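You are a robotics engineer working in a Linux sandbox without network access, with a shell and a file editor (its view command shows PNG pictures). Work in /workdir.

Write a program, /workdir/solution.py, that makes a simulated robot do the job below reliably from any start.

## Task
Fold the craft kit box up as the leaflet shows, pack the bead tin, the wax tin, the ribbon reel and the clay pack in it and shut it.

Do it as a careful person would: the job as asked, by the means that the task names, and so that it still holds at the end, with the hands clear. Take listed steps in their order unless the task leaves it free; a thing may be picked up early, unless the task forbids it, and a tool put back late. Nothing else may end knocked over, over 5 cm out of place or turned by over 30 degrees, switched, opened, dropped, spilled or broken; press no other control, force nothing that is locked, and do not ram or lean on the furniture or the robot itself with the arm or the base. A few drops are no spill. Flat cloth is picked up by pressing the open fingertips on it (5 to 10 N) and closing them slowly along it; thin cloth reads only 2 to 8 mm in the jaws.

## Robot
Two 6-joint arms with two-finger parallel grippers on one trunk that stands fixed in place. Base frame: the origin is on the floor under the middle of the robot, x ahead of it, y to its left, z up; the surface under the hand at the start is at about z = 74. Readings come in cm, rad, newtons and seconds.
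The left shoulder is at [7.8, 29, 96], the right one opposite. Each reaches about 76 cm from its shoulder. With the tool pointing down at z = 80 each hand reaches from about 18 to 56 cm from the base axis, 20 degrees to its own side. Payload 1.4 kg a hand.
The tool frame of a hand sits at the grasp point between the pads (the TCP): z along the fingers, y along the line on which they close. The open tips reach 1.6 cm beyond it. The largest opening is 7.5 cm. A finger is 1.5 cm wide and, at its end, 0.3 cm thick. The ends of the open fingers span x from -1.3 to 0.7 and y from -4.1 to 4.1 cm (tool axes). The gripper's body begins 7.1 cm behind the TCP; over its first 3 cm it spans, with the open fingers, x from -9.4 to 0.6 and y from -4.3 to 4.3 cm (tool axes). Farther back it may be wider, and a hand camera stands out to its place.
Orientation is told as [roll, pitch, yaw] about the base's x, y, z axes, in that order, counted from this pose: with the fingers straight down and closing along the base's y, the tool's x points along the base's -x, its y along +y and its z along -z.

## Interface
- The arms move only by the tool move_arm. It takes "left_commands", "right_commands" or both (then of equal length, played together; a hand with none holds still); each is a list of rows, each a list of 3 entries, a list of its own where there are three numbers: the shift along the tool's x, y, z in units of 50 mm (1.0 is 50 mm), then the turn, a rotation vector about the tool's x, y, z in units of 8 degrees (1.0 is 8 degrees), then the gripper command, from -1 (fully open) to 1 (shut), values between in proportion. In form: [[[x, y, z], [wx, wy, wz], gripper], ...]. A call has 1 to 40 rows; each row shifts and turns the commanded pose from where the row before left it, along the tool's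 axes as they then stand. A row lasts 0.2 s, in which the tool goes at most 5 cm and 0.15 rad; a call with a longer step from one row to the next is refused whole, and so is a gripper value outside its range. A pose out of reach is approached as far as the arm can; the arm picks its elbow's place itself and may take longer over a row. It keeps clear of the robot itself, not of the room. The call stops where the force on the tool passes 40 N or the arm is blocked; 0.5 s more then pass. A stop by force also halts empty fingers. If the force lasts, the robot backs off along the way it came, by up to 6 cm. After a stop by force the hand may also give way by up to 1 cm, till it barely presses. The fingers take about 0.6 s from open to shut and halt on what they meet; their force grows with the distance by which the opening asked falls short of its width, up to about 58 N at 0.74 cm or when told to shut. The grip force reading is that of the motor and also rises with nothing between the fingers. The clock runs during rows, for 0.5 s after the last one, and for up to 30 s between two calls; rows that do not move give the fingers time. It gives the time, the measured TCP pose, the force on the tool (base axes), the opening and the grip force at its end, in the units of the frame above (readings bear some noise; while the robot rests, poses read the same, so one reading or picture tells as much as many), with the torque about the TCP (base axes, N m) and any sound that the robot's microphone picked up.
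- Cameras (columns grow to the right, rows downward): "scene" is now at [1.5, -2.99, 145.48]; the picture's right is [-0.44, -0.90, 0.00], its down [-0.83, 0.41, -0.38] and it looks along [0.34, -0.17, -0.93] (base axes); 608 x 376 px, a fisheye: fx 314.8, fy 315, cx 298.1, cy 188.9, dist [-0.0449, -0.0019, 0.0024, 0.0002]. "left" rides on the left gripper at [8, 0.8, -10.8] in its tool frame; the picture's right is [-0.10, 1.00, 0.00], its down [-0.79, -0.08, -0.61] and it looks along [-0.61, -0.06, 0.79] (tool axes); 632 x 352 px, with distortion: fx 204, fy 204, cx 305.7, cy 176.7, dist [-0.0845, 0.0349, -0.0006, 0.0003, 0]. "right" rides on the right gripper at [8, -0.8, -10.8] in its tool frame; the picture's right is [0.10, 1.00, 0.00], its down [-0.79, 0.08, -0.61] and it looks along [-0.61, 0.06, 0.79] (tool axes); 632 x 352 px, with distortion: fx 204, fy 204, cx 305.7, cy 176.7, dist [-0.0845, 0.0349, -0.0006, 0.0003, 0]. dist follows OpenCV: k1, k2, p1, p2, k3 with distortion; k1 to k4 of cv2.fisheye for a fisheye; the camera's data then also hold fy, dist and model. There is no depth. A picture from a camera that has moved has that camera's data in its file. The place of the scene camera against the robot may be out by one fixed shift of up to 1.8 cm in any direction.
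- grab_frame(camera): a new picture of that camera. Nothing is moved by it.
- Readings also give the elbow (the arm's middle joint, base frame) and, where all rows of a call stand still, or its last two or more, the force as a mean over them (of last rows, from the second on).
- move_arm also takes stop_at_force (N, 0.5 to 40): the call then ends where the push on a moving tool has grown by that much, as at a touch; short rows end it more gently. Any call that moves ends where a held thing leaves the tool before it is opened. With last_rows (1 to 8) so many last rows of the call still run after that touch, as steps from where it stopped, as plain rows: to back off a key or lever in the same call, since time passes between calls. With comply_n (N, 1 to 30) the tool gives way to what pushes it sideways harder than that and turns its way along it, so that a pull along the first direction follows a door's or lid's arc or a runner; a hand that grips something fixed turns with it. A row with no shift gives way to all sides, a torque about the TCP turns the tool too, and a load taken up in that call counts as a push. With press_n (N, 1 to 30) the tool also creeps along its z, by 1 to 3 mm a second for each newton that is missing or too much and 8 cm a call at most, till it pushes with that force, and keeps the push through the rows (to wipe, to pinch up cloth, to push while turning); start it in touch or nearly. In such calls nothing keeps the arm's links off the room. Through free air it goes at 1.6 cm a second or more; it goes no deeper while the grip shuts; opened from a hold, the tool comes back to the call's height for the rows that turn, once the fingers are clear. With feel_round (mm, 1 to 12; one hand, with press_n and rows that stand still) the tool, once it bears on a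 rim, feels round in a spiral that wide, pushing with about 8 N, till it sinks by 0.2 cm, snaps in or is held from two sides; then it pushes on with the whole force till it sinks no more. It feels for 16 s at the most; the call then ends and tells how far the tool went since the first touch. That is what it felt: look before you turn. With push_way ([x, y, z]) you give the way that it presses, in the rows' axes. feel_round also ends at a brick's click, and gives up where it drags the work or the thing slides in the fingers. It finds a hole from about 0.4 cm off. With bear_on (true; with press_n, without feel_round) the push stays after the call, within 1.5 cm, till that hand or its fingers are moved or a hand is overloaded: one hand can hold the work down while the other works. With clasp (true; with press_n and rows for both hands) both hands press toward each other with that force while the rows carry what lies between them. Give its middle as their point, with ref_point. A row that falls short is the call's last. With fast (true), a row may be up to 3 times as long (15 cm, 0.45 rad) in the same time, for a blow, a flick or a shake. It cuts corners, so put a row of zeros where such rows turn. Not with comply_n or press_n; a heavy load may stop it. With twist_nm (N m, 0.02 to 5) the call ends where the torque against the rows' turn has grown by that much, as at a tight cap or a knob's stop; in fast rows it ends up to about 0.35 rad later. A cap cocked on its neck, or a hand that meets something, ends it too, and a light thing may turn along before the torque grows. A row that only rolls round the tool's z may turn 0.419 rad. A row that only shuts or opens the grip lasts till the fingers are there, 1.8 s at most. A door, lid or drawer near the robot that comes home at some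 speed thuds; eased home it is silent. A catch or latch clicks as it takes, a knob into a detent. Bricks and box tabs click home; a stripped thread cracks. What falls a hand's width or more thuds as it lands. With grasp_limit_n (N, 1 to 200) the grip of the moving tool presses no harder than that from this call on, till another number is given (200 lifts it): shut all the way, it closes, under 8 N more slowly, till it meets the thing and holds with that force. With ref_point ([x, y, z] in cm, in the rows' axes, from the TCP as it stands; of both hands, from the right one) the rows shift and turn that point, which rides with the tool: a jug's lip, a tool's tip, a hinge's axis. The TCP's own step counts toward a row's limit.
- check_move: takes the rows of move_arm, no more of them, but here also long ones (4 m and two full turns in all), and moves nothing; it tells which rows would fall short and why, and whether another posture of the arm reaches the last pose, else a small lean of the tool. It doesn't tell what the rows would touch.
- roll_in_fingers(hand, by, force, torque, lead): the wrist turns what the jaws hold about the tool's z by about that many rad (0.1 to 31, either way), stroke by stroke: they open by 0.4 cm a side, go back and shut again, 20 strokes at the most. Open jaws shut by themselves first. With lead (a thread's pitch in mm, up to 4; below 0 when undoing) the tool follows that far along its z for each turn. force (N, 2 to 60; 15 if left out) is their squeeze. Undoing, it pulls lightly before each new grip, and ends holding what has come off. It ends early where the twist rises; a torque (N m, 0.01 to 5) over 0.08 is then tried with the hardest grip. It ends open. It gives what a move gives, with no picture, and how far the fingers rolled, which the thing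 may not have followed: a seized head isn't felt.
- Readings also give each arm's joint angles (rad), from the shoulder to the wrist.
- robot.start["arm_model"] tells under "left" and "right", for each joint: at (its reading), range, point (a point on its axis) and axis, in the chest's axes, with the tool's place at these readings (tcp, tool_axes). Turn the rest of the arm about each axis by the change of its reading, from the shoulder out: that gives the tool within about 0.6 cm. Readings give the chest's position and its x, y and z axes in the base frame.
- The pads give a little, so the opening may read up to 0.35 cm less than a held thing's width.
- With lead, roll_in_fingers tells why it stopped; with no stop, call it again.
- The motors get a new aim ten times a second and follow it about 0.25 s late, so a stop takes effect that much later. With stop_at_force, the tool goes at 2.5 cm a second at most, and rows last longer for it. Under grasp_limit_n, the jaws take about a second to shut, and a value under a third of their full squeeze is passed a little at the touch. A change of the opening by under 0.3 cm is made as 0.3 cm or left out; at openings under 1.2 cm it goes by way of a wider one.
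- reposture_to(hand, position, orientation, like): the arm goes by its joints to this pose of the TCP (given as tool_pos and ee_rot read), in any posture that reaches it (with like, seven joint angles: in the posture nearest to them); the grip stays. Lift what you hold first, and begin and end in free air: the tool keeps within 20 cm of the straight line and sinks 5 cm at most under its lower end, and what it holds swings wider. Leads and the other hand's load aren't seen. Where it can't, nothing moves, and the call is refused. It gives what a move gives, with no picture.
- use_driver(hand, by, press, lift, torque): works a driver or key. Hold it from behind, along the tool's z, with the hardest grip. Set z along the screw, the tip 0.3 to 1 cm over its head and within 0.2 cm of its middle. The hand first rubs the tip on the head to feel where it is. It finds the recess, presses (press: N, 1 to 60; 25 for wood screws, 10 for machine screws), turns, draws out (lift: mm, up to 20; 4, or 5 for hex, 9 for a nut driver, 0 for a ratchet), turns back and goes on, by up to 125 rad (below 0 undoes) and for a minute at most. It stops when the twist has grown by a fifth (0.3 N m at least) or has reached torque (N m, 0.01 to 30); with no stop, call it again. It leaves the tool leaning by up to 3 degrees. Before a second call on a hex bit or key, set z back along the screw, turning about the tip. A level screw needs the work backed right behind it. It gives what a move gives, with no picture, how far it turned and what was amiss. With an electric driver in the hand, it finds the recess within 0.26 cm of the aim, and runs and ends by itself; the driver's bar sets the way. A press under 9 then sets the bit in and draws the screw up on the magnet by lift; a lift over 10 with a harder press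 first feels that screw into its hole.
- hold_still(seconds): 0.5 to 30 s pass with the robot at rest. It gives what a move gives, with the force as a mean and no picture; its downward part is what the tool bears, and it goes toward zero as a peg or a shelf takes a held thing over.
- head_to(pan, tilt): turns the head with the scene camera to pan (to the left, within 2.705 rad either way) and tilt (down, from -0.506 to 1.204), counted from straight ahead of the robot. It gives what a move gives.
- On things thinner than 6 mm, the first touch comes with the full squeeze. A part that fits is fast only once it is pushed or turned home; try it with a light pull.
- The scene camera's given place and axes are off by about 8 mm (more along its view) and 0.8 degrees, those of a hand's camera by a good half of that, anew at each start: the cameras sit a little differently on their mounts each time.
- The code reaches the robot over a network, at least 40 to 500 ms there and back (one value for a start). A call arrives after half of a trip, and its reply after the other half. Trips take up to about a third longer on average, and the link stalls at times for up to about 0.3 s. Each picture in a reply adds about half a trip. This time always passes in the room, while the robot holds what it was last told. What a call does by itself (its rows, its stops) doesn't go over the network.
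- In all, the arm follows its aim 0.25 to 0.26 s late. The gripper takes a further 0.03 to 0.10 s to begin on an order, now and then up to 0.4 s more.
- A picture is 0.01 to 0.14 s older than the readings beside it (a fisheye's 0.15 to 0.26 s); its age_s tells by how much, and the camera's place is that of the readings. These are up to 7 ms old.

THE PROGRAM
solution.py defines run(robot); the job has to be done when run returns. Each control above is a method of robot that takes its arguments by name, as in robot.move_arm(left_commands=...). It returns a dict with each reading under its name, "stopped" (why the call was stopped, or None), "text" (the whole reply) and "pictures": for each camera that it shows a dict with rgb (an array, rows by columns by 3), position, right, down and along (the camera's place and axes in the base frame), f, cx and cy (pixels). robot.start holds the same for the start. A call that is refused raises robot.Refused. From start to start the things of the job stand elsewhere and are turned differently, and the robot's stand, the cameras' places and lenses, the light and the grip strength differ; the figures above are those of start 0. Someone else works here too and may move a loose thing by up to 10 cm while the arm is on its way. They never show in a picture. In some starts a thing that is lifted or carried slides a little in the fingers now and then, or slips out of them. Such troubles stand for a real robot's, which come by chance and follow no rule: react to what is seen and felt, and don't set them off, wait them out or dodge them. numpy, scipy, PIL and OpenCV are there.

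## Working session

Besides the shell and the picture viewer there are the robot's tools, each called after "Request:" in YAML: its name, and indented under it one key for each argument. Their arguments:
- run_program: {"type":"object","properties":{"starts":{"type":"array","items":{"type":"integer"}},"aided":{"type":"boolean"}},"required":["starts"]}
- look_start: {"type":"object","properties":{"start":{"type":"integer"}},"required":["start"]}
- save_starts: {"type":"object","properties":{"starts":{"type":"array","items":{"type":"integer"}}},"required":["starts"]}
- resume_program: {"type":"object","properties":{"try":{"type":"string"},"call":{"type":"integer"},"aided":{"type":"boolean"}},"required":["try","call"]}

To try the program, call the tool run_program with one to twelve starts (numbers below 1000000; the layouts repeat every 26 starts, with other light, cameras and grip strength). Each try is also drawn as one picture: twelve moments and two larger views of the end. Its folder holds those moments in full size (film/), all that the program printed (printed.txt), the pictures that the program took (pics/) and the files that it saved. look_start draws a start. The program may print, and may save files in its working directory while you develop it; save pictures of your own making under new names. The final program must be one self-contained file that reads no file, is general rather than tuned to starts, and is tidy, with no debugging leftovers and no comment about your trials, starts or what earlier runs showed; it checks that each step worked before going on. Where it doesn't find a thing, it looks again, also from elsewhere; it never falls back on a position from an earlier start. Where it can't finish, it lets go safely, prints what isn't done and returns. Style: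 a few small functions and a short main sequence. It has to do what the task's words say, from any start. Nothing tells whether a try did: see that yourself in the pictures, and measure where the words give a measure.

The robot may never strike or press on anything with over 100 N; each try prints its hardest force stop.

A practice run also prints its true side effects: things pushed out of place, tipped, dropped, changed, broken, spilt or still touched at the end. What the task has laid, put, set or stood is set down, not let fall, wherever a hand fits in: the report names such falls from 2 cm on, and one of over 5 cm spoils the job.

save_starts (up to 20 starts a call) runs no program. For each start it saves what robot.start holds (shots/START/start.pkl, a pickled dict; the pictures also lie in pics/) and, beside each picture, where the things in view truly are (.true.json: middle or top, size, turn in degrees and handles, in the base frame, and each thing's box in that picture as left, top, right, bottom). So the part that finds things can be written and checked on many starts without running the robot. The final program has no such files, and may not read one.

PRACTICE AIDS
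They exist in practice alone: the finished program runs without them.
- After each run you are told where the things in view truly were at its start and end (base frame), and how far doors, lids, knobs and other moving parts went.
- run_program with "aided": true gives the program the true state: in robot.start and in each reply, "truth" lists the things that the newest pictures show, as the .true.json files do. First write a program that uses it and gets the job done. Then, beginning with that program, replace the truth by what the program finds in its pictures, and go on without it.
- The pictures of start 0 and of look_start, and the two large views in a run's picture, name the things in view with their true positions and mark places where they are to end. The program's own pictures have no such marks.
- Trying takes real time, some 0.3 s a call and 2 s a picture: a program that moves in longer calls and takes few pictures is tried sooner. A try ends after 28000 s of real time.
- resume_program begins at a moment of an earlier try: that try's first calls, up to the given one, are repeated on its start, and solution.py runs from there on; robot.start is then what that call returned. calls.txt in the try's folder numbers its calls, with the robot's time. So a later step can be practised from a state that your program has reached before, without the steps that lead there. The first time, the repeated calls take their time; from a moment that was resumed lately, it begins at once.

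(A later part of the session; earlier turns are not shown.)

Request:
run_program:
  starts: [144,145,150,136,142,153,130,132,137,139,141,147]
  aided: false

```text
start 144: the program ran to its end; ended at 1557 s after 598 calls; force stops 0; side effects: kit tray was pushed out of place; picture: runs/075_start144/film.png
truly, at the start (base frame, cm): craft kit box middle [34.9, 7.7, 74.1], turned -21.0 degrees; bead tin middle [60.6, 5.2, 75.3], turned -122.0 degrees; craft kit box inside top [34.9, 7.8, 74.3], turned -21.0 degrees; wax tin middle [55.5, -2.9, 75.3], turned -122.0 degrees; ribbon reel middle [68.7, 0.1, 75.3], turned -122.0 degrees; clay pack middle [63.6, -8.0, 75.3], turned -122.0 degrees; craft kit box left side middle [24.5, 11.6, 74.1], turned to 0.0 degrees (shut 90.0, open 0.0); craft kit box back wall middle [38.4, 17.1, 74.1], turned to -0.0 degrees (shut 90.0, open 0.0); craft kit box left back ear middle [28.1, 20.9, 74.1], turned to 0.0 degrees (shut 90.0, open 0.0); craft kit box inner wall middle [29.4, -6.8, 74.1], turned to -0.0 degrees (shut 90.0, open 0.0); craft kit box right front ear middle [41.6, -5.8, 74.1], turned to -0.0 degrees (shut 90.0, open 0.0); craft kit box wall top middle [30.3, -4.3, 74.1], turned to -0.0 degrees (shut 90.0, open 0.0); craft kit box front wall middle [31.3, -1.8, 74.1], turned to -0.0 degrees (shut 90.0, open 0.0); craft kit box left front ear middle [20.9, 2.0, 74.1], turned to -0.0 degrees (shut 90.0, open 0.0); craft kit box right side middle [45.2, 3.8, 74.1], turned to 0.0 degrees (shut 90.0, open 0.0); craft kit box lid middle [41.8, 26.0, 74.1], turned to 0.0 degrees (shut 90.0, open 0.0)
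truly, at the end (base frame, cm): craft kit box inside top [31.9, -1.8, 74.3], turned 3.0 degrees; craft kit box wall top middle [32.3, -9.3, 79.0], turned to 89.1 degrees (shut 90.0, open 0.0); craft kit box front wall middle [32.3, -9.6, 76.6], turned to 89.4 degrees (shut 90.0, open 0.0); craft kit box inner wall middle [32.3, -8.9, 76.6], turned to 90.0 degrees (shut 90.0, open 0.0); craft kit box lid flap middle [32.3, -8.4, 76.5], turned to 85.4 degrees (shut 90.0, open 0.0); craft kit box back wall middle [31.4, 5.8, 76.6], turned to 87.5 degrees (shut 90.0, open 0.0); craft kit box lid middle [31.8, -1.2, 78.7], turned to 94.3 degrees (shut 90.0, open 0.0); craft kit box left side middle [23.2, -2.4, 76.6], turned to 89.7 degrees (shut 90.0, open 0.0); craft kit box left lid wing middle [23.8, -1.9, 76.9], turned to 94.1 degrees (shut 90.0, open 0.0); craft kit box right side middle [40.5, -1.4, 76.6], turned to 89.7 degrees (shut 90.0, open 0.0); box folding leaflet middle [15.2, 59.5, 87.3], turned -42.0 degrees
truly, parts that move: craft kit box left side turns from 90 (shut) to 0 (open) degrees: 0 at the start, 0 to 142.4 on the way, 89.7 at the end; craft kit box back wall turns from 90 (shut) to 0 (open) degrees: -0 at the start, -0.3 to 90.5 on the way, 87.5 at the end; craft kit box left back ear turns from 90 (shut) to 0 (open) degrees: 0 at the start, -15 to 171.6 on the way, 90.1 at the end; craft kit box inner wall turns from 90 (shut) to 0 (open) degrees: -0 at the start, -0 to 107.9 on the way, 90 at the end; craft kit box right front ear turns from 90 (shut) to 0 (open) degrees: -0 at the start, -16.7 to 160.5 on the way, 89.6 at the end; craft kit box wall top turns from 90 (shut) to 0 (open) degrees: -0 at the start, -0 to 97.3 on the way, 89.1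 at the end; craft kit box front wall turns from 90 (shut) to 0 (open) degrees: -0 at the start, -0.1 to 90.8 on the way, 89.4 at the end; craft kit box left front ear turns from 90 (shut) to 0 (open) degrees: -0 at the start, -15 to 170.4 on the way, 89.6 at the end

start 145: the program ran to its end; ended at 1551 s after 650 calls; force stops 0; side effects: none; picture: runs/075_start145/film.png
truly, at the start (base frame, cm): craft kit box middle [39.3, 17.2, 74.1], turned -61.0 degrees; bead tin middle [55.4, -5.6, 75.3], turned -44.0 degrees; craft kit box inside top [39.4, 17.2, 74.3], turned -61.0 degrees; wax tin middle [62.3, -12.4, 75.3], turned -44.0 degrees; ribbon reel middle [62.1, 1.2, 75.3], turned -44.0 degrees; clay pack middle [69.0, -5.5, 75.3], turned -44.0 degrees; craft kit box front wall middle [30.4, 12.3, 74.1], turned to -0.0 degrees (shut 90.0, open 0.0); craft kit box wall top middle [28.0, 11.0, 74.1], turned to -0.0 degrees (shut 90.0, open 0.0); craft kit box inner wall middle [25.6, 9.8, 74.1], turned to 0.0 degrees (shut 90.0, open 0.0); craft kit box left front ear middle [25.0, 22.0, 74.1], turned to -0.0 degrees (shut 90.0, open 0.0); craft kit box left side middle [34.0, 26.9, 74.1], turned to 0.0 degrees (shut 90.0, open 0.0); craft kit box right front ear middle [35.6, 2.6, 74.1], turned to -0.0 degrees (shut 90.0, open 0.0); craft kit box right side middle [44.6, 7.4, 74.1], turned to 0.0 degrees (shut 90.0, open 0.0); craft kit box back wall middle [48.1, 22.0, 74.1], turned to -0.0 degrees (shut 90.0, open 0.0); craft kit box left back ear middle [42.8, 31.7, 74.1], turned to 0.0 degrees (shut 90.0, open 0.0); craft kit box right back ear middle [53.3, 12.3, 74.1], turned to 0.0 degrees (shut 90.0, open 0.0)
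truly, at the end (base frame, cm): craft kit box middle [39.6, 10.5, 74.1], turned 162.0 degrees; craft kit box wall top middle [41.9, 17.5, 79.0], turned to 90.2 degrees (shut 90.0, open 0.0); craft kit box right side middle [31.4, 13.2, 76.6], turned to 89.7 degrees (shut 90.0, open 0.0); craft kit box right lid wing middle [31.7, 12.7, 77.0], turned to 91.6 degrees (shut 90.0, open 0.0); craft kit box front wall middle [42.0, 17.8, 76.6], turned to 89.4 degrees (shut 90.0, open 0.0); craft kit box lid flap middle [41.6, 16.7, 76.7], turned to 86.0 degrees (shut 90.0, open 0.0); craft kit box inner wall middle [41.8, 17.1, 76.6], turned to 89.0 degrees (shut 90.0, open 0.0); craft kit box lid middle [39.4, 9.9, 78.8], turned to 93.6 degrees (shut 90.0, open 0.0); craft kit box right back ear middle [31.6, 5.4, 76.6], turned to 89.4 degrees (shut 90.0, open 0.0); craft kit box back wall middle [37.2, 3.1, 76.6], turned to 87.5 degrees (shut 90.0, open 0.0); craft kit box left side middle [47.8, 7.8, 76.6], turned to 90.0 degrees (shut 90.0, open 0.0); box folding leaflet middle [19.4, 58.3, 87.3], turned -41.0 degrees; supplies tray middle [57.8, -6.9, 74.5], turned -39.0 degrees
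truly, parts that move: craft kit box front wall turns from 90 (shut) to 0 (open) degrees: -0 at the start, -0 to 91.8 on the way, 89.4 at the end; craft kit box wall top turns from 90 (shut) to 0 (open) degrees: -0 at the start, -0 to 96.9 on the way, 90.2 at the end; craft kit box inner wall turns from 90 (shut) to 0 (open) degrees: 0 at the start, -2.4 to 108 on the way, 89 at the end; craft kit box left front ear turns from 90 (shut) to 0 (open) degrees: -0 at the start, -12.4 to 168.2 on the way, 89.6 at the end; craft kit box left side turns from 90 (shut) to 0 (open) degrees: 0 at the start, 0 to 141.2 on the way, 90 at the end; craft kit box right front ear turns from 90 (shut) to 0 (open) degrees: -0 at the start, -16.1 to 166.4 on the way, 89.6 at the end; craft kit box right side turns from 90 (shut) to 0 (open) degrees: 0 at the start, 0 to 144 on the way, 89.7 at the end; craft kit box back wall turns from 90 (shut) to 0 (open) degrees: -0 at the start, -0.6 to 90.5 on the way, 87.5 at the end

start 150: the program ran to its end; ended at 1230 s after 547 calls; force stops 1, the hardest at 40 N; side effects: none; picture: runs/075_start150/film.png
truly, at the start (base frame, cm): craft kit box middle [39.7, 16.0, 74.1], turned -31.0 degrees; bead tin middle [58.8, -4.1, 75.3], turned -17.0 degrees; craft kit box inside top [39.7, 16.2, 74.3], turned -31.0 degrees; wax tin middle [68.0, -6.9, 75.3], turned -17.0 degrees; ribbon reel middle [61.6, 5.1, 75.3], turned -17.0 degrees; clay pack middle [70.8, 2.2, 75.3], turned -17.0 degrees; craft kit box inner wall middle [31.7, 2.7, 74.1], turned to 0.0 degrees (shut 90.0, open 0.0); craft kit box left front ear middle [24.9, 12.9, 74.1], turned to -0.0 degrees (shut 90.0, open 0.0); craft kit box front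 wall middle [34.5, 7.4, 74.1], turned to -0.0 degrees (shut 90.0, open 0.0); craft kit box wall top middle [33.1, 5.0, 74.1], turned to -0.0 degrees (shut 90.0, open 0.0); craft kit box left side middle [30.1, 21.7, 74.1], turned to 0.0 degrees (shut 90.0, open 0.0); craft kit box right front ear middle [43.9, 1.6, 74.1], turned to -0.0 degrees (shut 90.0, open 0.0); craft kit box left back ear middle [35.3, 30.3, 74.1], turned to 0.0 degrees (shut 90.0, open 0.0); craft kit box back wall middle [44.8, 24.7, 74.1], turned to -0.0 degrees (shut 90.0, open 0.0); craft kit box right side middle [49.2, 10.3, 74.1], turned to 0.0 degrees (shut 90.0, open 0.0); craft kit box right back ear middle [54.3, 19.0, 74.1], turned to 0.0 degrees (shut 90.0, open 0.0)
truly, at the end (base frame, cm): craft kit box middle [31.0, 23.5, 74.1], turned -61.0 degrees; bead tin middle [31.6, 28.5, 75.2], turned 32.0 degrees; craft kit box inside top [31.2, 23.6, 74.3], turned -61.0 degrees; wax tin middle [30.7, 19.7, 75.2], turned -3.0 degrees; ribbon reel middle [26.5, 25.0, 75.2], turned -130.0 degrees; clay pack middle [67.5, 2.4, 75.3], turned -19.0 degrees; craft kit box wall top middle [24.6, 20.0, 79.0], turned to 89.2 degrees (shut 90.0, open 0.0); craft kit box left side middle [26.8, 31.1, 76.6], turned to 90.7 degrees (shut 90.0, open 0.0); craft kit box left back ear middle [34.6, 32.3, 76.5], turned to 88.1 degrees (shut 90.0, open 0.0); craft kit box front wall middle [24.3, 19.8, 76.6], turned to 89.4 degrees (shut 90.0, open 0.0); craft kit box right side middle [35.3, 16.0, 76.6], turned to 89.1 degrees (shut 90.0, open 0.0); craft kit box right back ear middle [40.6, 22.0, 76.6], turned to 84.0 degrees (shut 90.0, open 0.0); craft kit box left lid wing middle [43.0, 39.4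, 80.7], turned to 95.5 degrees (shut 90.0, open 0.0); craft kit box back wall middle [39.6, 28.4, 75.1], turned to 24.2 degrees (shut 90.0, open 0.0); craft kit box lid middle [47.3, 32.6, 78.9], turned to -1.6 degrees (shut 90.0, open 0.0); craft kit box right lid wing middle [50.8, 25.5, 80.7], turned to 97.5 degrees (shut 90.0, open 0.0)
truly, parts that move: craft kit box inner wall turns from 90 (shut) to 0 (open) degrees: 0 at the start, 0 to 106.2 on the way, 89.9 at the end; craft kit box left front ear turns from 90 (shut) to 0 (open) degrees: -0 at the start, -16.6 to 169.2 on the way, 89.6 at the end; craft kit box front wall turns from 90 (shut) to 0 (open) degrees: -0 at the start, -0.1 to 90.9 on the way, 89.4 at the end; craft kit box wall top turns from 90 (shut) to 0 (open) degrees: -0 at the start, -0 to 95.5 on the way, 89.2 at the end; craft kit box left side turns from 90 (shut) to 0 (open) degrees: 0 at the start, 0 to 143.3 on the way, 90.7 at the end; craft kit box right front ear turns from 90 (shut) to 0 (open) degrees: -0 at the start, -20.9 to 162.9 on the way, 89.6 at the end; craft kit box left back ear turns from 90 (shut) to 0 (open) degrees: 0 at the start, -16.6 to 170.9 on the way, 88.1 at the end; craft kit box back wall turns from 90 (shut) to 0 (open) degrees: -0 at the start, -0.1 to 41 on the way, 24.2 at the end
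The job is not done: the clay pack is out of reach; the steps after that were left out.

start 136: the program ran to its end; ended at 1213 s after 565 calls; force stops 0; side effects: none; picture: runs/075_start136/film.png
truly, at the start (base frame, cm): craft kit box middle [33.9, 18.7, 74.1], turned -37.0 degrees; bead tin middle [55.2, 1.4, 75.3], turned -63.0 degrees; craft kit box inside top [34.0, 18.8, 74.3], turned -37.0 degrees; wax tin middle [59.6, -7.1, 75.3], turned -63.0 degrees; ribbon reel middle [63.7, 5.8, 75.3], turned -63.0 degrees; clay pack middle [68.1, -2.7, 75.3], turned -63.0 degrees; craft kit box back wall middle [40.0, 26.7, 74.1], turned to -0.0 degrees (shut 90.0, open 0.0); craft kit box left side middle [25.1, 25.4, 74.1], turned to 0.0 degrees (shut 90.0, open 0.0); craft kit box front wall middle [27.8, 10.6, 74.1], turned to -0.0 degrees (shut 90.0, open 0.0); craft kit box right side middle [42.7, 11.9, 74.1], turned to 0.0 degrees (shut 90.0, open 0.0); craft kit box left back ear middle [31.2, 33.3, 74.1], turned to 0.0 degrees (shut 90.0, open 0.0); craft kit box wall top middle [26.1, 8.5, 74.1], turned to -0.0 degrees (shut 90.0, open 0.0); craft kit box left front ear middle [18.9, 17.2, 74.1], turned to -0.0 degrees (shut 90.0, open 0.0); craft kit box right back ear middle [48.8, 19.9, 74.1], turned to 0.0 degrees (shut 90.0, open 0.0); craft kit box inner wall middle [24.5, 6.3, 74.1], turned to -0.0 degrees (shut 90.0, open 0.0); craft kit box right front ear middle [36.5, 3.8, 74.1], turned to -0.0 degrees (shut 90.0, open 0.0)
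truly, at the end (base frame, cm): craft kit box middle [36.8, 12.0, 74.1], turned 158.0 degrees; craft kit box wall top middle [39.5, 18.9, 79.0], turned to 87.3 degrees (shut 90.0, open 0.0); craft kit box right side middle [28.7, 15.3, 76.6], turned to 89.7 degrees (shut 90.0, open 0.0); craft kit box right lid wing middle [29.1, 14.6, 76.9], turned to 92.6 degrees (shut 90.0, open 0.0); craft kit box front wall middle [39.6, 19.2, 76.6], turned to 89.4 degrees (shut 90.0, open 0.0); craft kit box inner wall middle [39.4, 18.5, 76.6], turned to 91.8 degrees (shut 90.0, open 0.0); craft kit box lid flap middle [39.2, 18.1, 76.5], turned to 85.2 degrees (shut 90.0, open 0.0); craft kit box lid middle [36.5, 11.4, 78.7], turned to 94.5 degrees (shut 90.0, open 0.0); craft kit box right back ear middle [28.5, 7.4, 76.6], turned to 89.4 degrees (shut 90.0, open 0.0); craft kit box back wall middle [33.9, 4.8, 76.6], turned to 87.5 degrees (shut 90.0, open 0.0); craft kit box left side middle [44.8, 8.8, 76.6], turned to 89.7 degrees (shut 90.0, open 0.0); box folding leaflet middle [13.7, 65.1, 87.3], turned -50.0 degrees
truly, parts that move: craft kit box back wall turns from 90 (shut) to 0 (open) degrees: -0 at the start, -0.3 to 90.5 on the way, 87.5 at the end; craft kit box left side turns from 90 (shut) to 0 (open) degrees: 0 at the start, 0 to 142.1 on the way, 89.7 at the end; craft kit box front wall turns from 90 (shut) to 0 (open) degrees: -0 at the start, -0 to 91.2 on the way, 89.4 at the end; craft kit box right side turns from 90 (shut) to 0 (open) degrees: 0 at the start, 0 to 151.4 on the way, 89.7 at the end; craft kit box left back ear turns from 90 (shut) to 0 (open) degrees: 0 at the start, -14 to 172 on the way, 90.1 at the end; craft kit box wall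 top turns from 90 (shut) to 0 (open) degrees: -0 at the start, -0 to 93.2 on the way, 87.3 at the end; craft kit box left front ear turns from 90 (shut) to 0 (open) degrees: -0 at the start, -14 to 168.3 on the way, 89.6 at the end; craft kit box right back ear turns from 90 (shut) to 0 (open) degrees: 0 at the start, -44.6 to 163.7 on the way, 89.4 at the end

start 142: the program ran to its end; ended at 1445 s after 615 calls; force stops 1, the hardest at 40 N; side effects: none; picture: runs/075_start142/film.png
truly, at the start (base frame, cm): craft kit box middle [42.0, 11.6, 74.1], turned -82.0 degrees; bead tin middle [27.8, -20.9, 75.3], turned -38.0 degrees; craft kit box inside top [42.2, 11.6, 74.3], turned -82.0 degrees; wax tin middle [35.4, -26.7, 75.3], turned -38.0 degrees; ribbon reel middle [33.7, -13.3, 75.3], turned -38.0 degrees; clay pack middle [41.3, -19.1, 75.3], turned -38.0 degrees; supplies tray middle [34.5, -20.0, 74.5], turned -38.0 degrees; craft kit box inner wall middle [26.7, 9.3, 74.1], turned to 0.0 degrees (shut 90.0, open 0.0); craft kit box wall top middle [29.4, 9.7, 74.1], turned to -0.0 degrees (shut 90.0, open 0.0); craft kit box front wall middle [32.1, 10.1, 74.1], turned to -0.0 degrees (shut 90.0, open 0.0); craft kit box right front ear middle [33.5, -0.9, 74.1], turned to -0.0 degrees (shut 90.0, open 0.0); craft kit box left front ear middle [30.3, 21.0, 74.1], turned to -0.0 degrees (shut 90.0, open 0.0); craft kit box right side middle [43.7, 0.6, 74.1], turned to 0.0 degrees (shut 90.0, open 0.0); craft kit box left side middle [40.4, 22.5, 74.1], turned to 0.0 degrees (shut 90.0, open 0.0); craft kit box back wall middle [52.0, 13.1, 74.1], turned to -0.0 degrees (shut 90.0, open 0.0); craft kit box right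 back ear middle [53.6, 2.1, 74.1], turned to 0.0 degrees (shut 90.0, open 0.0)
truly, at the end (base frame, cm): craft kit box middle [41.0, 10.2, 74.1], turned -158.0 degrees; craft kit box wall top middle [38.2, 17.0, 79.0], turned to 88.6 degrees (shut 90.0, open 0.0); craft kit box front wall middle [38.1, 17.3, 76.6], turned to 89.4 degrees (shut 90.0, open 0.0); craft kit box inner wall middle [38.3, 16.7, 76.6], turned to 90.6 degrees (shut 90.0, open 0.0); craft kit box lid flap middle [38.5, 16.2, 76.7], turned to 86.1 degrees (shut 90.0, open 0.0); supplies tray middle [34.5, -20.0, 74.5], turned -38.0 degrees; craft kit box lid middle [41.3, 9.6, 78.8], turned to 93.6 degrees (shut 90.0, open 0.0); craft kit box right lid wing middle [33.8, 6.8, 77.0], turned to 96.0 degrees (shut 90.0, open 0.0); craft kit box right side middle [33.0, 6.9, 76.6], turned to 89.8 degrees (shut 90.0, open 0.0); craft kit box left side middle [49.0, 13.5, 76.6], turned to 89.7 degrees (shut 90.0, open 0.0); craft kit box right back ear middle [38.3, 1.1, 76.6], turned to 89.4 degrees (shut 90.0, open 0.0); craft kit box back wall middle [44.0, 3.0, 76.6], turned to 87.4 degrees (shut 90.0, open 0.0); box folding leaflet middle [56.2, 52.2, 87.3], turned -106.0 degrees
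truly, parts that move: craft kit box inner wall turns from 90 (shut) to 0 (open) degrees: 0 at the start, 0 to 111.2 on the way, 90.6 at the end; craft kit box wall top turns from 90 (shut) to 0 (open) degrees: -0 at the start, -0 to 88.8 on the way, 88.6 at the end; craft kit box front wall turns from 90 (shut) to 0 (open) degrees: -0 at the start, -0 to 90.6 on the way, 89.4 at the end; craft kit box right front ear turns from 90 (shut) to 0 (open) degrees: -0 at the start, -23.8 to 154.3 on the way, 89.6 at the end; craft kit box left front ear turns from 90 (shut) to 0 (open) degrees: -0 at the start, -19.3 to 158.5 on the way, 89.6 at the end; craft kit box right side turns from 90 (shut) to 0 (open) degrees: 0 at the start, 0 to 144.4 on the way, 89.8 at the end; craft kit box left side turns from 90 (shut) to 0 (open) degrees: 0 at the start, 0 to 145.3 on the way, 89.7 at the end; craft kit box back wall turns from 90 (shut) to 0 (open) degrees: -0 at the start, -1 to 90.5 on the way, 87.4 at the end

start 153: the program ran to its end; ended at 1536 s after 632 calls; force stops 1, the hardest at 40 N; side effects: none; picture: runs/075_start153/film.png
truly, at the start (base frame, cm): craft kit box middle [31.6, 20.5, 74.1], turned -103.0 degrees; bead tin middle [32.0, -12.5, 75.3], turned -74.0 degrees; craft kit box inside top [31.8, 20.5, 74.3], turned -103.0 degrees; wax tin middle [34.6, -21.7, 75.3], turned -74.0 degrees; ribbon reel middle [41.2, -9.9, 75.3], turned -74.0 degrees; clay pack middle [43.8, -19.1, 75.3], turned -74.0 degrees; craft kit box right side middle [29.1, 9.7, 74.1], turned to 0.0 degrees (shut 90.0, open 0.0); craft kit box right back ear middle [38.9, 7.5, 74.1], turned to 0.0 degrees (shut 90.0, open 0.0); craft kit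 box back wall middle [41.4, 18.3, 74.1], turned to -0.0 degrees (shut 90.0, open 0.0); craft kit box right front ear middle [19.1, 12.0, 74.1], turned to -0.0 degrees (shut 90.0, open 0.0); craft kit box front wall middle [21.8, 22.8, 74.1], turned to -0.0 degrees (shut 90.0, open 0.0); craft kit box wall top middle [19.1, 23.4, 74.1], turned to -0.0 degrees (shut 90.0, open 0.0); craft kit box left side middle [34.1, 31.3, 74.1], turned to 0.0 degrees (shut 90.0, open 0.0); craft kit box inner wall middle [16.5, 24.0, 74.1], turned to -0.0 degrees (shut 90.0, open 0.0); craft kit box right lid wing middle [48.8, 6.3, 74.1], turned to 0.0 degrees (shut 90.0, open 0.0); craft kit box lid middle [50.7, 16.1, 74.1], turned to 0.0 degrees (shut 90.0, open 0.0)
truly, at the end (base frame, cm): craft kit box inside top [41.9, 6.5, 74.3], turned 32.0 degrees; craft kit box back wall middle [37.9, 13.0, 76.6], turned to 87.4 degrees (shut 90.0, open 0.0); supplies tray middle [37.4, -16.9, 74.5], turned -72.0 degrees; craft kit box lid middle [41.6, 7.0, 78.8], turned to 93.7 degrees (shut 90.0, open 0.0); craft kit box left lid wing middle [34.9, 2.5, 77.0], turned to 94.4 degrees (shut 90.0, open 0.0); craft kit box right side middle [49.3, 10.9, 76.6], turned to 89.7 degrees (shut 90.0, open 0.0); craft kit box left side middle [34.6, 1.8, 76.6], turned to 89.7 degrees (shut 90.0, open 0.0); craft kit box wall top middle [45.8, 0.1, 79.0], turned to 87.1 degrees (shut 90.0, open 0.0); craft kit box lid flap middle [45.4, 0.8, 76.7], turned to 85.9 degrees (shut 90.0, open 0.0); craft kit box inner wall middle [45.6, 0.4, 76.6], turned to 92.0 degrees (shut 90.0, open 0.0); craft kit box front wall middle [46.0, -0.2, 76.6], turned to 89.4 degrees (shut 90.0, open 0.0); box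 folding leaflet middle [54.9, 56.1, 87.3], turned -95.0 degrees
truly, parts that move: craft kit box right side turns from 90 (shut) to 0 (open) degrees: 0 at the start, 0 to 144.3 on the way, 89.7 at the end; craft kit box right back ear turns from 90 (shut) to 0 (open) degrees: 0 at the start, -17.8 to 157 on the way, 89.5 at the end; craft kit box back wall turns from 90 (shut) to 0 (open) degrees: -0 at the start, -0.9 to 90.5 on the way, 87.4 at the end; craft kit box right front ear turns from 90 (shut) to 0 (open) degrees: -0 at the start, -17.8 to 161.1 on the way, 89.6 at the end; craft kit box front wall turns from 90 (shut) to 0 (open) degrees: -0 at the start, -0.2 to 90.8 on the way, 89.4 at the end; craft kit box wall top turns from 90 (shut) to 0 (open) degrees: -0 at the start, -0.1 to 96.5 on the way, 87.1 at the end; craft kit box left side turns from 90 (shut) to 0 (open) degrees: 0 at the start, 0 to 144.4 on the way, 89.7 at the end; craft kit box inner wall turns from 90 (shut) to 0 (open) degrees: -0 at the start, -0 to 101.3 on the way, 92 at the end

start 130: the program ran to its end; ended at 1610 s after 644 calls; force stops 0; side effects: none; picture: runs/075_start130/film.png
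truly, at the start (base frame, cm): craft kit box middle [37.7, 16.9, 74.1], turned -98.0 degrees; bead tin middle [58.1, -12.1, 75.3], turned 171.0 degrees; craft kit box inside top [37.9, 16.8, 74.3], turned -98.0 degrees; wax tin middle [48.6, -10.6, 75.3], turned 171.0 degrees; ribbon reel middle [56.5, -21.6, 75.3], turned 171.0 degrees; clay pack middle [47.1, -20.0, 75.3], turned 171.0 degrees; craft kit box front wall middle [27.7, 18.3, 74.1], turned to -0.0 degrees (shut 90.0, open 0.0); craft kit box wall top middle [25.0, 18.6, 74.1], turned to -0.0 degrees (shut 90.0, open 0.0); craft kit box right front ear middle [26.0, 7.3, 74.1], turned to -0.0 degrees (shut 90.0, open 0.0); craft kit box right side middle [36.2, 5.9, 74.1], turned to 0.0 degrees (shut 90.0, open 0.0); craft kit box inner wall middle [22.3, 19.0, 74.1], turned to -0.0 degrees (shut 90.0, open 0.0); craft kit box left front ear middle [29.1, 29.2, 74.1], turned to -0.0 degrees (shut 90.0, open 0.0); craft kit box left side middle [39.2, 27.8, 74.1], turned to 0.0 degrees (shut 90.0, open 0.0); craft kit box back wall middle [47.7, 15.5, 74.1], turned to -0.0 degrees (shut 90.0, open 0.0); craft kit box right back ear middle [46.1, 4.5, 74.1], turned to 0.0 degrees (shut 90.0, open 0.0); craft kit box left back ear middle [49.2, 26.4, 74.1], turned to 0.0 degrees (shut 90.0, open 0.0)
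truly, at the end (base frame, cm): craft kit box middle [31.4, 10.8, 74.1], turned 5.0 degrees; craft kit box inside top [31.4, 10.9, 74.3], turned 5.0 degrees; craft kit box back wall middle [30.7, 18.5, 76.6], turned to 87.5 degrees (shut 90.0, open 0.0); craft kit box left back ear middle [24.8, 17.5, 76.6], turned to 89.4 degrees (shut 90.0, open 0.0); craft kit box lid middle [31.3, 11.5, 78.7], turned to 94.7 degrees (shut 90.0, open 0.0); craft kit box left lid wing middle [23.4, 10.5, 76.8], turned to 95.9 degrees (shut 90.0, open 0.0); craft kit box left side middle [22.8, 10.0, 76.6], turned to 89.7 degrees (shut 90.0, open 0.0); craft kit box right side middle [40.0, 11.5, 76.6], turned to 89.7 degrees (shut 90.0, open 0.0); craft kit box wall top middle [32.1, 3.4, 79.0], turned to 79.9 degrees (shut 90.0, open 0.0); craft kit box lid flap middle [32.0, 4.2, 76.4], turned to 84.5 degrees (shut 90.0, open 0.0); craft kit box inner wall middle [32.0, 3.8, 76.7], turned to 99.6 degrees (shut 90.0, open 0.0); craft kit box front wall middle [32.1, 3.1, 76.6], turned to 89.5 degrees (shut 90.0, open 0.0); supplies tray middle [52.6, -16.1, 74.5], turned 171.0 degrees; box folding leaflet middle [52.1, 62.2, 87.3], turned -91.0 degrees
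truly, parts that move: craft kit box front wall turns from 90 (shut) to 0 (open) degrees: -0 at the start, -0 to 91.4 on the way, 89.5 at the end; craft kit box wall top turns from 90 (shut) to 0 (open) degrees: -0 at the start, -8 to 97.5 on the way, 79.9 at the end; craft kit box right front ear turns from 90 (shut) to 0 (open) degrees: -0 at the start, -17.4 to 157 on the way, 89.9 at the end; craft kit box right side turns from 90 (shut) to 0 (open) degrees: 0 at the start, 0 to 143.4 on the way, 89.7 at the end; craft kit box inner wall turns from 90 (shut) to 0 (open) degrees: -0 at the start, -3.5 to 117.3 on the way, 99.6 at the end; craft kit box left front ear turns from 90 (shut) to 0 (open) degrees: -0 at the start, -12.4 to 158.1 on the way, 89.6 at the end; craft kit box left side turns from 90 (shut) to 0 (open) degrees: 0 at the start, 0 to 142.1 on the way, 89.7 at the end; craft kit box back wall turns from 90 (shut) to 0 (open) degrees: -0 at the start, -0.5 to 90.5 on the way, 87.5 at the end

start 132: the program ran to its end; ended at 1180 s after 555 calls; force stops 0; side effects: none; picture: runs/075_start132/film.png
truly, at the start (base frame, cm): craft kit box middle [34.9, 14.2, 74.1], turned -109.0 degrees; bead tin middle [44.4, -21.1, 75.3], turned -105.0 degrees; craft kit box inside top [35.1, 14.1, 74.3], turned -109.0 degrees; wax tin middle [41.9, -30.4, 75.3], turned -105.0 degrees; ribbon reel middle [53.7, -23.6, 75.3], turned -105.0 degrees; clay pack middle [51.2, -32.9, 75.3], turned -105.0 degrees; craft kit box right side middle [31.3, 3.7, 74.1], turned to 0.0 degrees (shut 90.0, open 0.0); craft kit box right front ear middle [21.6, 7.1, 74.1], turned to -0.0 degrees (shut 90.0, open 0.0); craft kit box front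 wall middle [25.4, 17.5, 74.1], turned to -0.0 degrees (shut 90.0, open 0.0); craft kit box wall top middle [22.8, 18.4, 74.1], turned to -0.0 degrees (shut 90.0, open 0.0); craft kit box inner wall middle [20.3, 19.3, 74.1], turned to 0.0 degrees (shut 90.0, open 0.0); craft kit box right back ear middle [40.7, 0.4, 74.1], turned to 0.0 degrees (shut 90.0, open 0.0); craft kit box back wall middle [44.4, 10.8, 74.1], turned to -0.0 degrees (shut 90.0, open 0.0); craft kit box left front ear middle [28.9, 28.0, 74.1], turned to -0.0 degrees (shut 90.0, open 0.0); craft kit box left side middle [38.6, 24.6, 74.1], turned to 0.0 degrees (shut 90.0, open 0.0); craft kit box right lid wing middle [50.4, -1.9, 74.1], turned to 0.0 degrees (shut 90.0, open 0.0)
truly, at the end (base frame, cm): craft kit box middle [38.4, -1.6, 74.1], turned 22.0 degrees; craft kit box inside top [38.3, -1.4, 74.3], turned 22.0 degrees; craft kit box wall top middle [41.2, -8.4, 79.0], turned to 80.4 degrees (shut 90.0, open 0.0); supplies tray middle [47.8, -27.0, 74.5], turned -105.0 degrees; craft kit box front wall middle [41.3, -8.7, 76.6], turned to 89.5 degrees (shut 90.0, open 0.0); craft kit box back wall middle [35.5, 5.6, 76.6], turned to 87.5 degrees (shut 90.0, open 0.0); craft kit box left side middle [30.4, -4.9, 76.6], turned to 89.7 degrees (shut 90.0, open 0.0); craft kit box left lid wing middle [30.6, -4.3, 77.0], turned to 89.1 degrees (shut 90.0, open 0.0); craft kit box inner wall middle [41.0, -8.0, 76.7], turned to 98.6 degrees (shut 90.0, open 0.0); craft kit box lid flap middle [40.9, -7.6, 76.7], turned to 86.0 degrees (shut 90.0, open 0.0); craft kit box left back ear middle [30.1, 3.0, 76.6], turned to 89.4 degrees (shut 90.0, open 0.0); craft kit box lid middle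 [38.1, -0.9, 78.8], turned to 93.7 degrees (shut 90.0, open 0.0); box folding leaflet middle [51.3, 51.6, 87.3], turned -87.0 degrees; craft kit box right side middle [46.4, 1.7, 76.6], turned to 89.7 degrees (shut 90.0, open 0.0)
truly, parts that move: craft kit box right side turns from 90 (shut) to 0 (open) degrees: 0 at the start, 0 to 146.8 on the way, 89.7 at the end; craft kit box right front ear turns from 90 (shut) to 0 (open) degrees: -0 at the start, -27.4 to 160.6 on the way, 89.6 at the end; craft kit box front wall turns from 90 (shut) to 0 (open) degrees: -0 at the start, -0 to 90.7 on the way, 89.5 at the end; craft kit box wall top turns from 90 (shut) to 0 (open) degrees: -0 at the start, -0 to 83.1 on the way, 80.4 at the end; craft kit box inner wall turns from 90 (shut) to 0 (open) degrees: 0 at the start, 0 to 110.4 on the way, 98.6 at the end; craft kit box right back ear turns from 90 (shut) to 0 (open) degrees: 0 at the start, -27.4 to 170.3 on the way, 90 at the end; craft kit box back wall turns from 90 (shut) to 0 (open) degrees: -0 at the start, -1 to 90.5 on the way, 87.5 at the end; craft kit box left front ear turns from 90 (shut) to 0 (open) degrees: -0 at the start, -21 to 158.4 on the way, 89.6 at the end

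start 137: the program ran to its end; ended at 1122 s after 527 calls; force stops 1, the hardest at 40 N; side effects: none; picture: runs/075_start137/film.png
truly, at the start (base frame, cm): craft kit box middle [35.3, 19.2, 74.1], turned -98.0 degrees; bead tin middle [50.0, -12.3, 75.3], turned -149.0 degrees; craft kit box inside top [35.4, 19.1, 74.3], turned -98.0 degrees; wax tin middle [41.7, -17.2, 75.3], turned -149.0 degrees; ribbon reel middle [54.9, -20.5, 75.3], turned -149.0 degrees; clay pack middle [46.6, -25.4, 75.3], turned -149.0 degrees; craft kit box right front ear middle [23.6, 9.6, 74.1], turned to -0.0 degrees (shut 90.0, open 0.0); craft kit box right side middle [33.7, 8.2, 74.1], turned to 0.0 degrees (shut 90.0, open 0.0); craft kit box front wall middle [25.3, 20.6, 74.1], turned to -0.0 degrees (shut 90.0, open 0.0); craft kit box wall top middle [22.6, 20.9, 74.1], turned to -0.0 degrees (shut 90.0, open 0.0); craft kit box inner wall middle [19.9, 21.3, 74.1], turned to 0.0 degrees (shut 90.0, open 0.0); craft kit box right back ear middle [43.7, 6.8, 74.1], turned to 0.0 degrees (shut 90.0, open 0.0); supplies tray middle [48.3, -18.9, 74.5], turned -149.0 degrees; craft kit box back wall middle [45.3, 17.7, 74.1], turned to -0.0 degrees (shut 90.0, open 0.0); craft kit box left front ear middle [26.7, 31.5, 74.1], turned to -0.0 degrees (shut 90.0, open 0.0); craft kit box left side middle [36.8, 30.1, 74.1], turned to 0.0 degrees (shut 90.0, open 0.0)
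truly, at the end (base frame, cm): craft kit box middle [43.2, 4.1, 74.1], turned 29.0 degrees; craft kit box inside top [43.1, 4.2, 74.3], turned 29.0 degrees; craft kit box back wall middle [39.4, 10.9, 76.6], turned to 87.5 degrees (shut 90.0, open 0.0); craft kit box left back ear middle [34.4, 7.6, 76.6], turned to 89.4 degrees (shut 90.0, open 0.0); supplies tray middle [48.3, -18.9, 74.5], turned -149.0 degrees; craft kit box lid middle [42.9, 4.7, 78.7], turned to 94.1 degrees (shut 90.0, open 0.0); craft kit box left side middle [35.6, -0.1, 76.6], turned to 89.8 degrees (shut 90.0, open 0.0); craft kit box left lid wing middle [35.9, 0.5, 76.9], turned to 92.3 degrees (shut 90.0, open 0.0); craft kit box wall top middle [46.8, -2.3, 79.0], turned to 86.9 degrees (shut 90.0, open 0.0); craft kit box right side middle [50.8, 8.3, 76.6], turned to 89.7 degrees (shut 90.0, open 0.0); craft kit box front wall middle [46.9, -2.6, 76.6], turned to 89.4 degrees (shut 90.0, open 0.0); craft kit box inner wall middle [46.6, -2.0, 76.6], turned to 92.2 degrees (shut 90.0, open 0.0); craft kit box lid flap middle [46.4, -1.6, 76.6], turned to 85.5 degrees (shut 90.0, open 0.0); box folding leaflet middle [54.9, 57.1, 87.3], turned -89.0 degrees
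truly, parts that move: craft kit box right front ear turns from 90 (shut) to 0 (open) degrees: -0 at the start, -19.4 to 165.8 on the way, 89.6 at the end; craft kit box right side turns from 90 (shut) to 0 (open) degrees: 0 at the start, 0 to 144 on the way, 89.7 at the end; craft kit box front wall turns from 90 (shut) to 0 (open) degrees: -0 at the start, -0 to 91.1 on the way, 89.4 at the end; craft kit box wall top turns from 90 (shut) to 0 (open) degrees: -0 at the start, -0 to 97.1 on the way, 86.9 at the end; craft kit box inner wall turns from 90 (shut) to 0 (open) degrees: 0 at the start, 0 to 121.3 on the way, 92.2 at the end; craft kit box right back ear turns from 90 (shut) to 0 (open) degrees: 0 at the start, -19.4 to 166.1 on the way, 89.4 at the end; craft kit box back wall turns from 90 (shut) to 0 (open) degrees: -0 at the start, -1 to 90.5 on the way, 87.5 at the end; craft kit box left front ear turns from 90 (shut) to 0 (open) degrees: -0 at the start, -15.8 to 166.1 on the way, 89.6 at the end

start 139: the program ran to its end; ended at 1830 s after 878 calls; force stops 1, the hardest at 40 N; side effects: none; picture: runs/075_start139/film.png
truly, at the start (base frame, cm): craft kit box middle [35.2, 16.8, 74.1], turned -88.0 degrees; bead tin middle [40.4, -6.2, 75.3], turned -148.0 degrees; craft kit box inside top [35.4, 16.8, 74.3], turned -88.0 degrees; wax tin middle [32.3, -11.3, 75.3], turned -148.0 degrees; ribbon reel middle [45.5, -14.4, 75.3], turned -148.0 degrees; clay pack middle [37.3, -19.4, 75.3], turned -148.0 degrees; craft kit box front wall middle [25.2, 16.4, 74.1], turned to -0.0 degrees (shut 90.0, open 0.0); supplies tray middle [38.9, -12.8, 74.5], turned -148.0 degrees; craft kit box wall top middle [22.4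, 16.3, 74.1], turned to -0.0 degrees (shut 90.0, open 0.0); craft kit box right front ear middle [25.4, 5.3, 74.1], turned to -0.0 degrees (shut 90.0, open 0.0); craft kit box right side middle [35.7, 5.7, 74.1], turned to 0.0 degrees (shut 90.0, open 0.0); craft kit box inner wall middle [19.7, 16.2, 74.1], turned to 0.0 degrees (shut 90.0, open 0.0); craft kit box left front ear middle [24.6, 27.4, 74.1], turned to -0.0 degrees (shut 90.0, open 0.0); craft kit box left side middle [34.8, 27.8, 74.1], turned to 0.0 degrees (shut 90.0, open 0.0); craft kit box back wall middle [45.3, 17.2, 74.1], turned to -0.0 degrees (shut 90.0, open 0.0); craft kit box right back ear middle [45.7, 6.1, 74.1], turned to 0.0 degrees (shut 90.0, open 0.0)
truly, at the end (base frame, cm): craft kit box middle [28.8, 16.8, 74.1], turned 0.0 degrees; craft kit box inside top [28.8, 17.0, 74.3], turned 0.0 degrees; craft kit box lid middle [28.8, 17.5, 78.8], turned to 93.6 degrees (shut 90.0, open 0.0); craft kit box back wall middle [28.8, 24.6, 76.6], turned to 87.5 degrees (shut 90.0, open 0.0); craft kit box left back ear middle [22.8, 24.2, 76.5], turned to 89.4 degrees (shut 90.0, open 0.0); craft kit box left lid wing middle [20.9, 17.3, 77.0], turned to 98.8 degrees (shut 90.0, open 0.0); craft kit box left side middle [20.1, 16.9, 76.6], turned to 90.0 degrees (shut 90.0, open 0.0); craft kit box right side middle [37.4, 16.8, 76.6], turned to 89.7 degrees (shut 90.0, open 0.0); craft kit box wall top middle [28.8, 9.5, 79.0], turned to 89.2 degrees (shut 90.0, open 0.0); craft kit box lid flap middle [28.8, 10.3, 76.7], turned to 86.1 degrees (shut 90.0, open 0.0); craft kit box inner wall middle [28.8, 9.9, 76.6], turned to 90.0 degrees (shut 90.0, open 0.0); craft kit box front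 wall middle [28.8, 9.1, 76.6], turned to 89.4 degrees (shut 90.0, open 0.0); supplies tray middle [38.7, -12.5, 74.5], turned -147.0 degrees
truly, parts that move: craft kit box front wall turns from 90 (shut) to 0 (open) degrees: -0 at the start, -0 to 90.6 on the way, 89.4 at the end; craft kit box wall top turns from 90 (shut) to 0 (open) degrees: -0 at the start, -0 to 98.2 on the way, 89.2 at the end; craft kit box right front ear turns from 90 (shut) to 0 (open) degrees: -0 at the start, -22.5 to 161.8 on the way, 89.6 at the end; craft kit box right side turns from 90 (shut) to 0 (open) degrees: 0 at the start, 0 to 145.2 on the way, 89.7 at the end; craft kit box inner wall turns from 90 (shut) to 0 (open) degrees: 0 at the start, 0 to 110.2 on the way, 90 at the end; craft kit box left front ear turns from 90 (shut) to 0 (open) degrees: -0 at the start, -17.2 to 163.4 on the way, 89.6 at the end; craft kit box left side turns from 90 (shut) to 0 (open) degrees: 0 at the start, 0 to 143.5 on the way, 90 at the end; craft kit box back wall turns from 90 (shut) to 0 (open) degrees: -0 at the start, -1.7 to 90.5 on the way, 87.5 at the end

start 141: the program ran to its end; ended at 1653 s after 711 calls; force stops 1, the hardest at 50 N; side effects: none; picture: runs/075_start141/film.png
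truly, at the start (base frame, cm): craft kit box middle [35.8, 20.2, 74.1], turned -103.0 degrees; bead tin middle [32.3, -17.2, 75.3], turned 3.0 degrees; craft kit box inside top [35.9, 20.2, 74.3], turned -103.0 degrees; wax tin middle [41.9, -16.6, 75.3], turned 3.0 degrees; ribbon reel middle [31.8, -7.6, 75.3], turned 3.0 degrees; clay pack middle [41.4, -7.0, 75.3], turned 3.0 degrees; craft kit box right front ear middle [23.3, 11.7, 74.1], turned to -0.0 degrees (shut 90.0, open 0.0); supplies tray middle [36.9, -12.1, 74.5], turned 3.0 degrees; craft kit box right side middle [33.3, 9.4, 74.1], turned to 0.0 degrees (shut 90.0, open 0.0); craft kit box front wall middle [25.9, 22.4, 74.1], turned to -0.0 degrees (shut 90.0, open 0.0); craft kit box wall top middle [23.2, 23.0, 74.1], turned to -0.0 degrees (shut 90.0, open 0.0); craft kit box inner wall middle [20.6, 23.6, 74.1], turned to 0.0 degrees (shut 90.0, open 0.0); craft kit box right back ear middle [43.1, 7.3, 74.1], turned to 0.0 degrees (shut 90.0, open 0.0); craft kit box back wall middle [45.6, 18.0, 74.1], turned to -0.0 degrees (shut 90.0, open 0.0); craft kit box left front ear middle [28.2, 33.2, 74.1], turned to -0.0 degrees (shut 90.0, open 0.0); craft kit box left side middle [38.2, 31.0, 74.1], turned to 0.0 degrees (shut 90.0, open 0.0)
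truly, at the end (base frame, cm): craft kit box middle [33.4, 12.4, 74.1], turned -176.0 degrees; craft kit box inside top [33.4, 12.2, 74.3], turned -176.0 degrees; craft kit box wall top middle [32.9, 19.7, 79.0], turned to 86.6 degrees (shut 90.0, open 0.0); craft kit box front wall middle [32.8, 20.0, 76.6], turned to 89.4 degrees (shut 90.0, open 0.0); craft kit box inner wall middle [32.9, 19.3, 76.6], turned to 92.7 degrees (shut 90.0, open 0.0); craft kit box lid flap middle [32.9, 18.8, 76.3], turned to 84.5 degrees (shut 90.0, open 0.0); craft kit box lid middle [33.5, 11.6, 78.6], turned to 95.1 degrees (shut 90.0, open 0.0); craft kit box right side middle [24.8, 11.7, 76.6], turned to 89.7 degrees (shut 90.0, open 0.0); craft kit box right lid wing middle [25.4, 11.2, 76.8], turned to 93.5 degrees (shut 90.0, open 0.0); craft kit box left side middle [42.1, 13.0, 76.6], turned to 89.7 degrees (shut 90.0, open 0.0); supplies tray middle [36.7, -12.0, 74.5], turned 3.0 degrees; craft kit box right back ear middle [28.1, 4.6, 76.6], turned to 89.6 degrees (shut 90.0, open 0.0); craft kit box back wall middle [34.0, 4.6, 76.6], turned to 87.6 degrees (shut 90.0, open 0.0)
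truly, parts that move: craft kit box right front ear turns from 90 (shut) to 0 (open) degrees: -0 at the start, -20.3 to 167.4 on the way, 89.6 at the end; craft kit box right side turns from 90 (shut) to 0 (open) degrees: 0 at the start, 0 to 145.3 on the way, 89.7 at the end; craft kit box front wall turns from 90 (shut) to 0 (open) degrees: -0 at the start, -0 to 90.7 on the way, 89.4 at the end; craft kit box wall top turns from 90 (shut) to 0 (open) degrees: -0 at the start, -0 to 96.5 on the way, 86.6 at the end; craft kit box inner wall turns from 90 (shut) to 0 (open) degrees: 0 at the start, 0 to 106 on the way, 92.7 at the end; craft kit box right back ear turns from 90 (shut) to 0 (open) degrees: 0 at the start, -20.3 to 164 on the way, 89.6 at the end; craft kit box back wall turns from 90 (shut) to 0 (open) degrees: -0 at the start, -0.5 to 90.5 on the way, 87.6 at the end; craft kit box left front ear turns from 90 (shut) to 0 (open) degrees: -0 at the start, -19 to 166.4 on the way, 89.6 at the end

start 147: the program ran to its end; ended at 1507 s after 766 calls; force stops 0; side effects: none; picture: runs/075_start147/film.png
truly, at the start (base frame, cm): craft kit box middle [40.3, 11.8, 74.1], turned -82.0 degrees; bead tin middle [51.1, -32.5, 75.3], turned 83.0 degrees; craft kit box inside top [40.5, 11.8, 74.3], turned -82.0 degrees; wax tin middle [52.3, -23.0, 75.3], turned 83.0 degrees; ribbon reel middle [41.6, -31.3, 75.3], turned 83.0 degrees; clay pack middle [42.7, -21.8, 75.3], turned 83.0 degrees; craft kit box wall top middle [27.6, 9.9, 74.1], turned to -0.0 degrees (shut 90.0, open 0.0); craft kit box inner wall middle [25.0, 9.5, 74.1], turned to -0.0 degrees (shut 90.0, open 0.0); craft kit box right front ear middle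 [31.8, -0.7, 74.1], turned to -0.0 degrees (shut 90.0, open 0.0); craft kit box front wall middle [30.3, 10.3, 74.1], turned to -0.0 degrees (shut 90.0, open 0.0); craft kit box right side middle [41.9, 0.8, 74.1], turned to 0.0 degrees (shut 90.0, open 0.0); craft kit box left front ear middle [28.5, 21.2, 74.1], turned to -0.0 degrees (shut 90.0, open 0.0); craft kit box left side middle [38.7, 22.7, 74.1], turned to 0.0 degrees (shut 90.0, open 0.0); craft kit box right back ear middle [51.8, 2.3, 74.1], turned to 0.0 degrees (shut 90.0, open 0.0); craft kit box back wall middle [50.3, 13.3, 74.1], turned to -0.0 degrees (shut 90.0, open 0.0); craft kit box left back ear middle [48.6, 24.2, 74.1], turned to 0.0 degrees (shut 90.0, open 0.0)
truly, at the end (base frame, cm): craft kit box middle [41.9, -3.7, 74.1], turned -178.0 degrees; craft kit box right back ear middle [36.2, -11.3, 76.6], turned to 89.4 degrees (shut 90.0, open 0.0); supplies tray middle [46.8, -27.5, 74.5], turned 82.0 degrees; craft kit box back wall middle [42.2, -11.5, 76.6], turned to 87.6 degrees (shut 90.0, open 0.0); craft kit box right lid wing middle [33.9, -4.5, 76.9], turned to 98.3 degrees (shut 90.0, open 0.0); craft kit box right side middle [33.2, -4.1, 76.6], turned to 89.7 degrees (shut 90.0, open 0.0); craft kit box lid middle [41.9, -4.4, 78.7], turned to 94.5 degrees (shut 90.0, open 0.0); craft kit box wall top middle [41.6, 3.6, 79.0], turned to 79.9 degrees (shut 90.0, open 0.0); craft kit box front wall middle [41.5, 3.9, 76.6], turned to 89.5 degrees (shut 90.0, open 0.0); craft kit box inner wall middle [41.6, 3.2, 76.7], turned to 99.1 degrees (shut 90.0, open 0.0); craft kit box left side middle [50.5, -3.4, 76.6], turned to 89.7 degrees (shut 90.0, open 0.0)
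truly, parts that move: craft kit box wall top turns from 90 (shut) to 0 (open) degrees: -0 at the start, -0.1 to 91.9 on the way, 79.9 at the end; craft kit box inner wall turns from 90 (shut) to 0 (open) degrees: -0 at the start, -0 to 115.1 on the way, 99.1 at the end; craft kit box right front ear turns from 90 (shut) to 0 (open) degrees: -0 at the start, -23.8 to 165.3 on the way, 89.8 at the end; craft kit box front wall turns from 90 (shut) to 0 (open) degrees: -0 at the start, -0 to 91.3 on the way, 89.5 at the end; craft kit box right side turns from 90 (shut) to 0 (open) degrees: 0 at the start, 0 to 145.9 on the way, 89.7 at the end; craft kit box left front ear turns from 90 (shut) to 0 (open) degrees: -0 at the start, -17.7 to 157.4 on the way, 89.6 at the end; craft kit box left side turns from 90 (shut) to 0 (open) degrees: 0 at the start, 0 to 143.6 on the way, 89.7 at the end; craft kit box right back ear turns from 90 (shut) to 0 (open) degrees: 0 at the start, -23.8 to 170.5 on the way, 89.4 at the end
```

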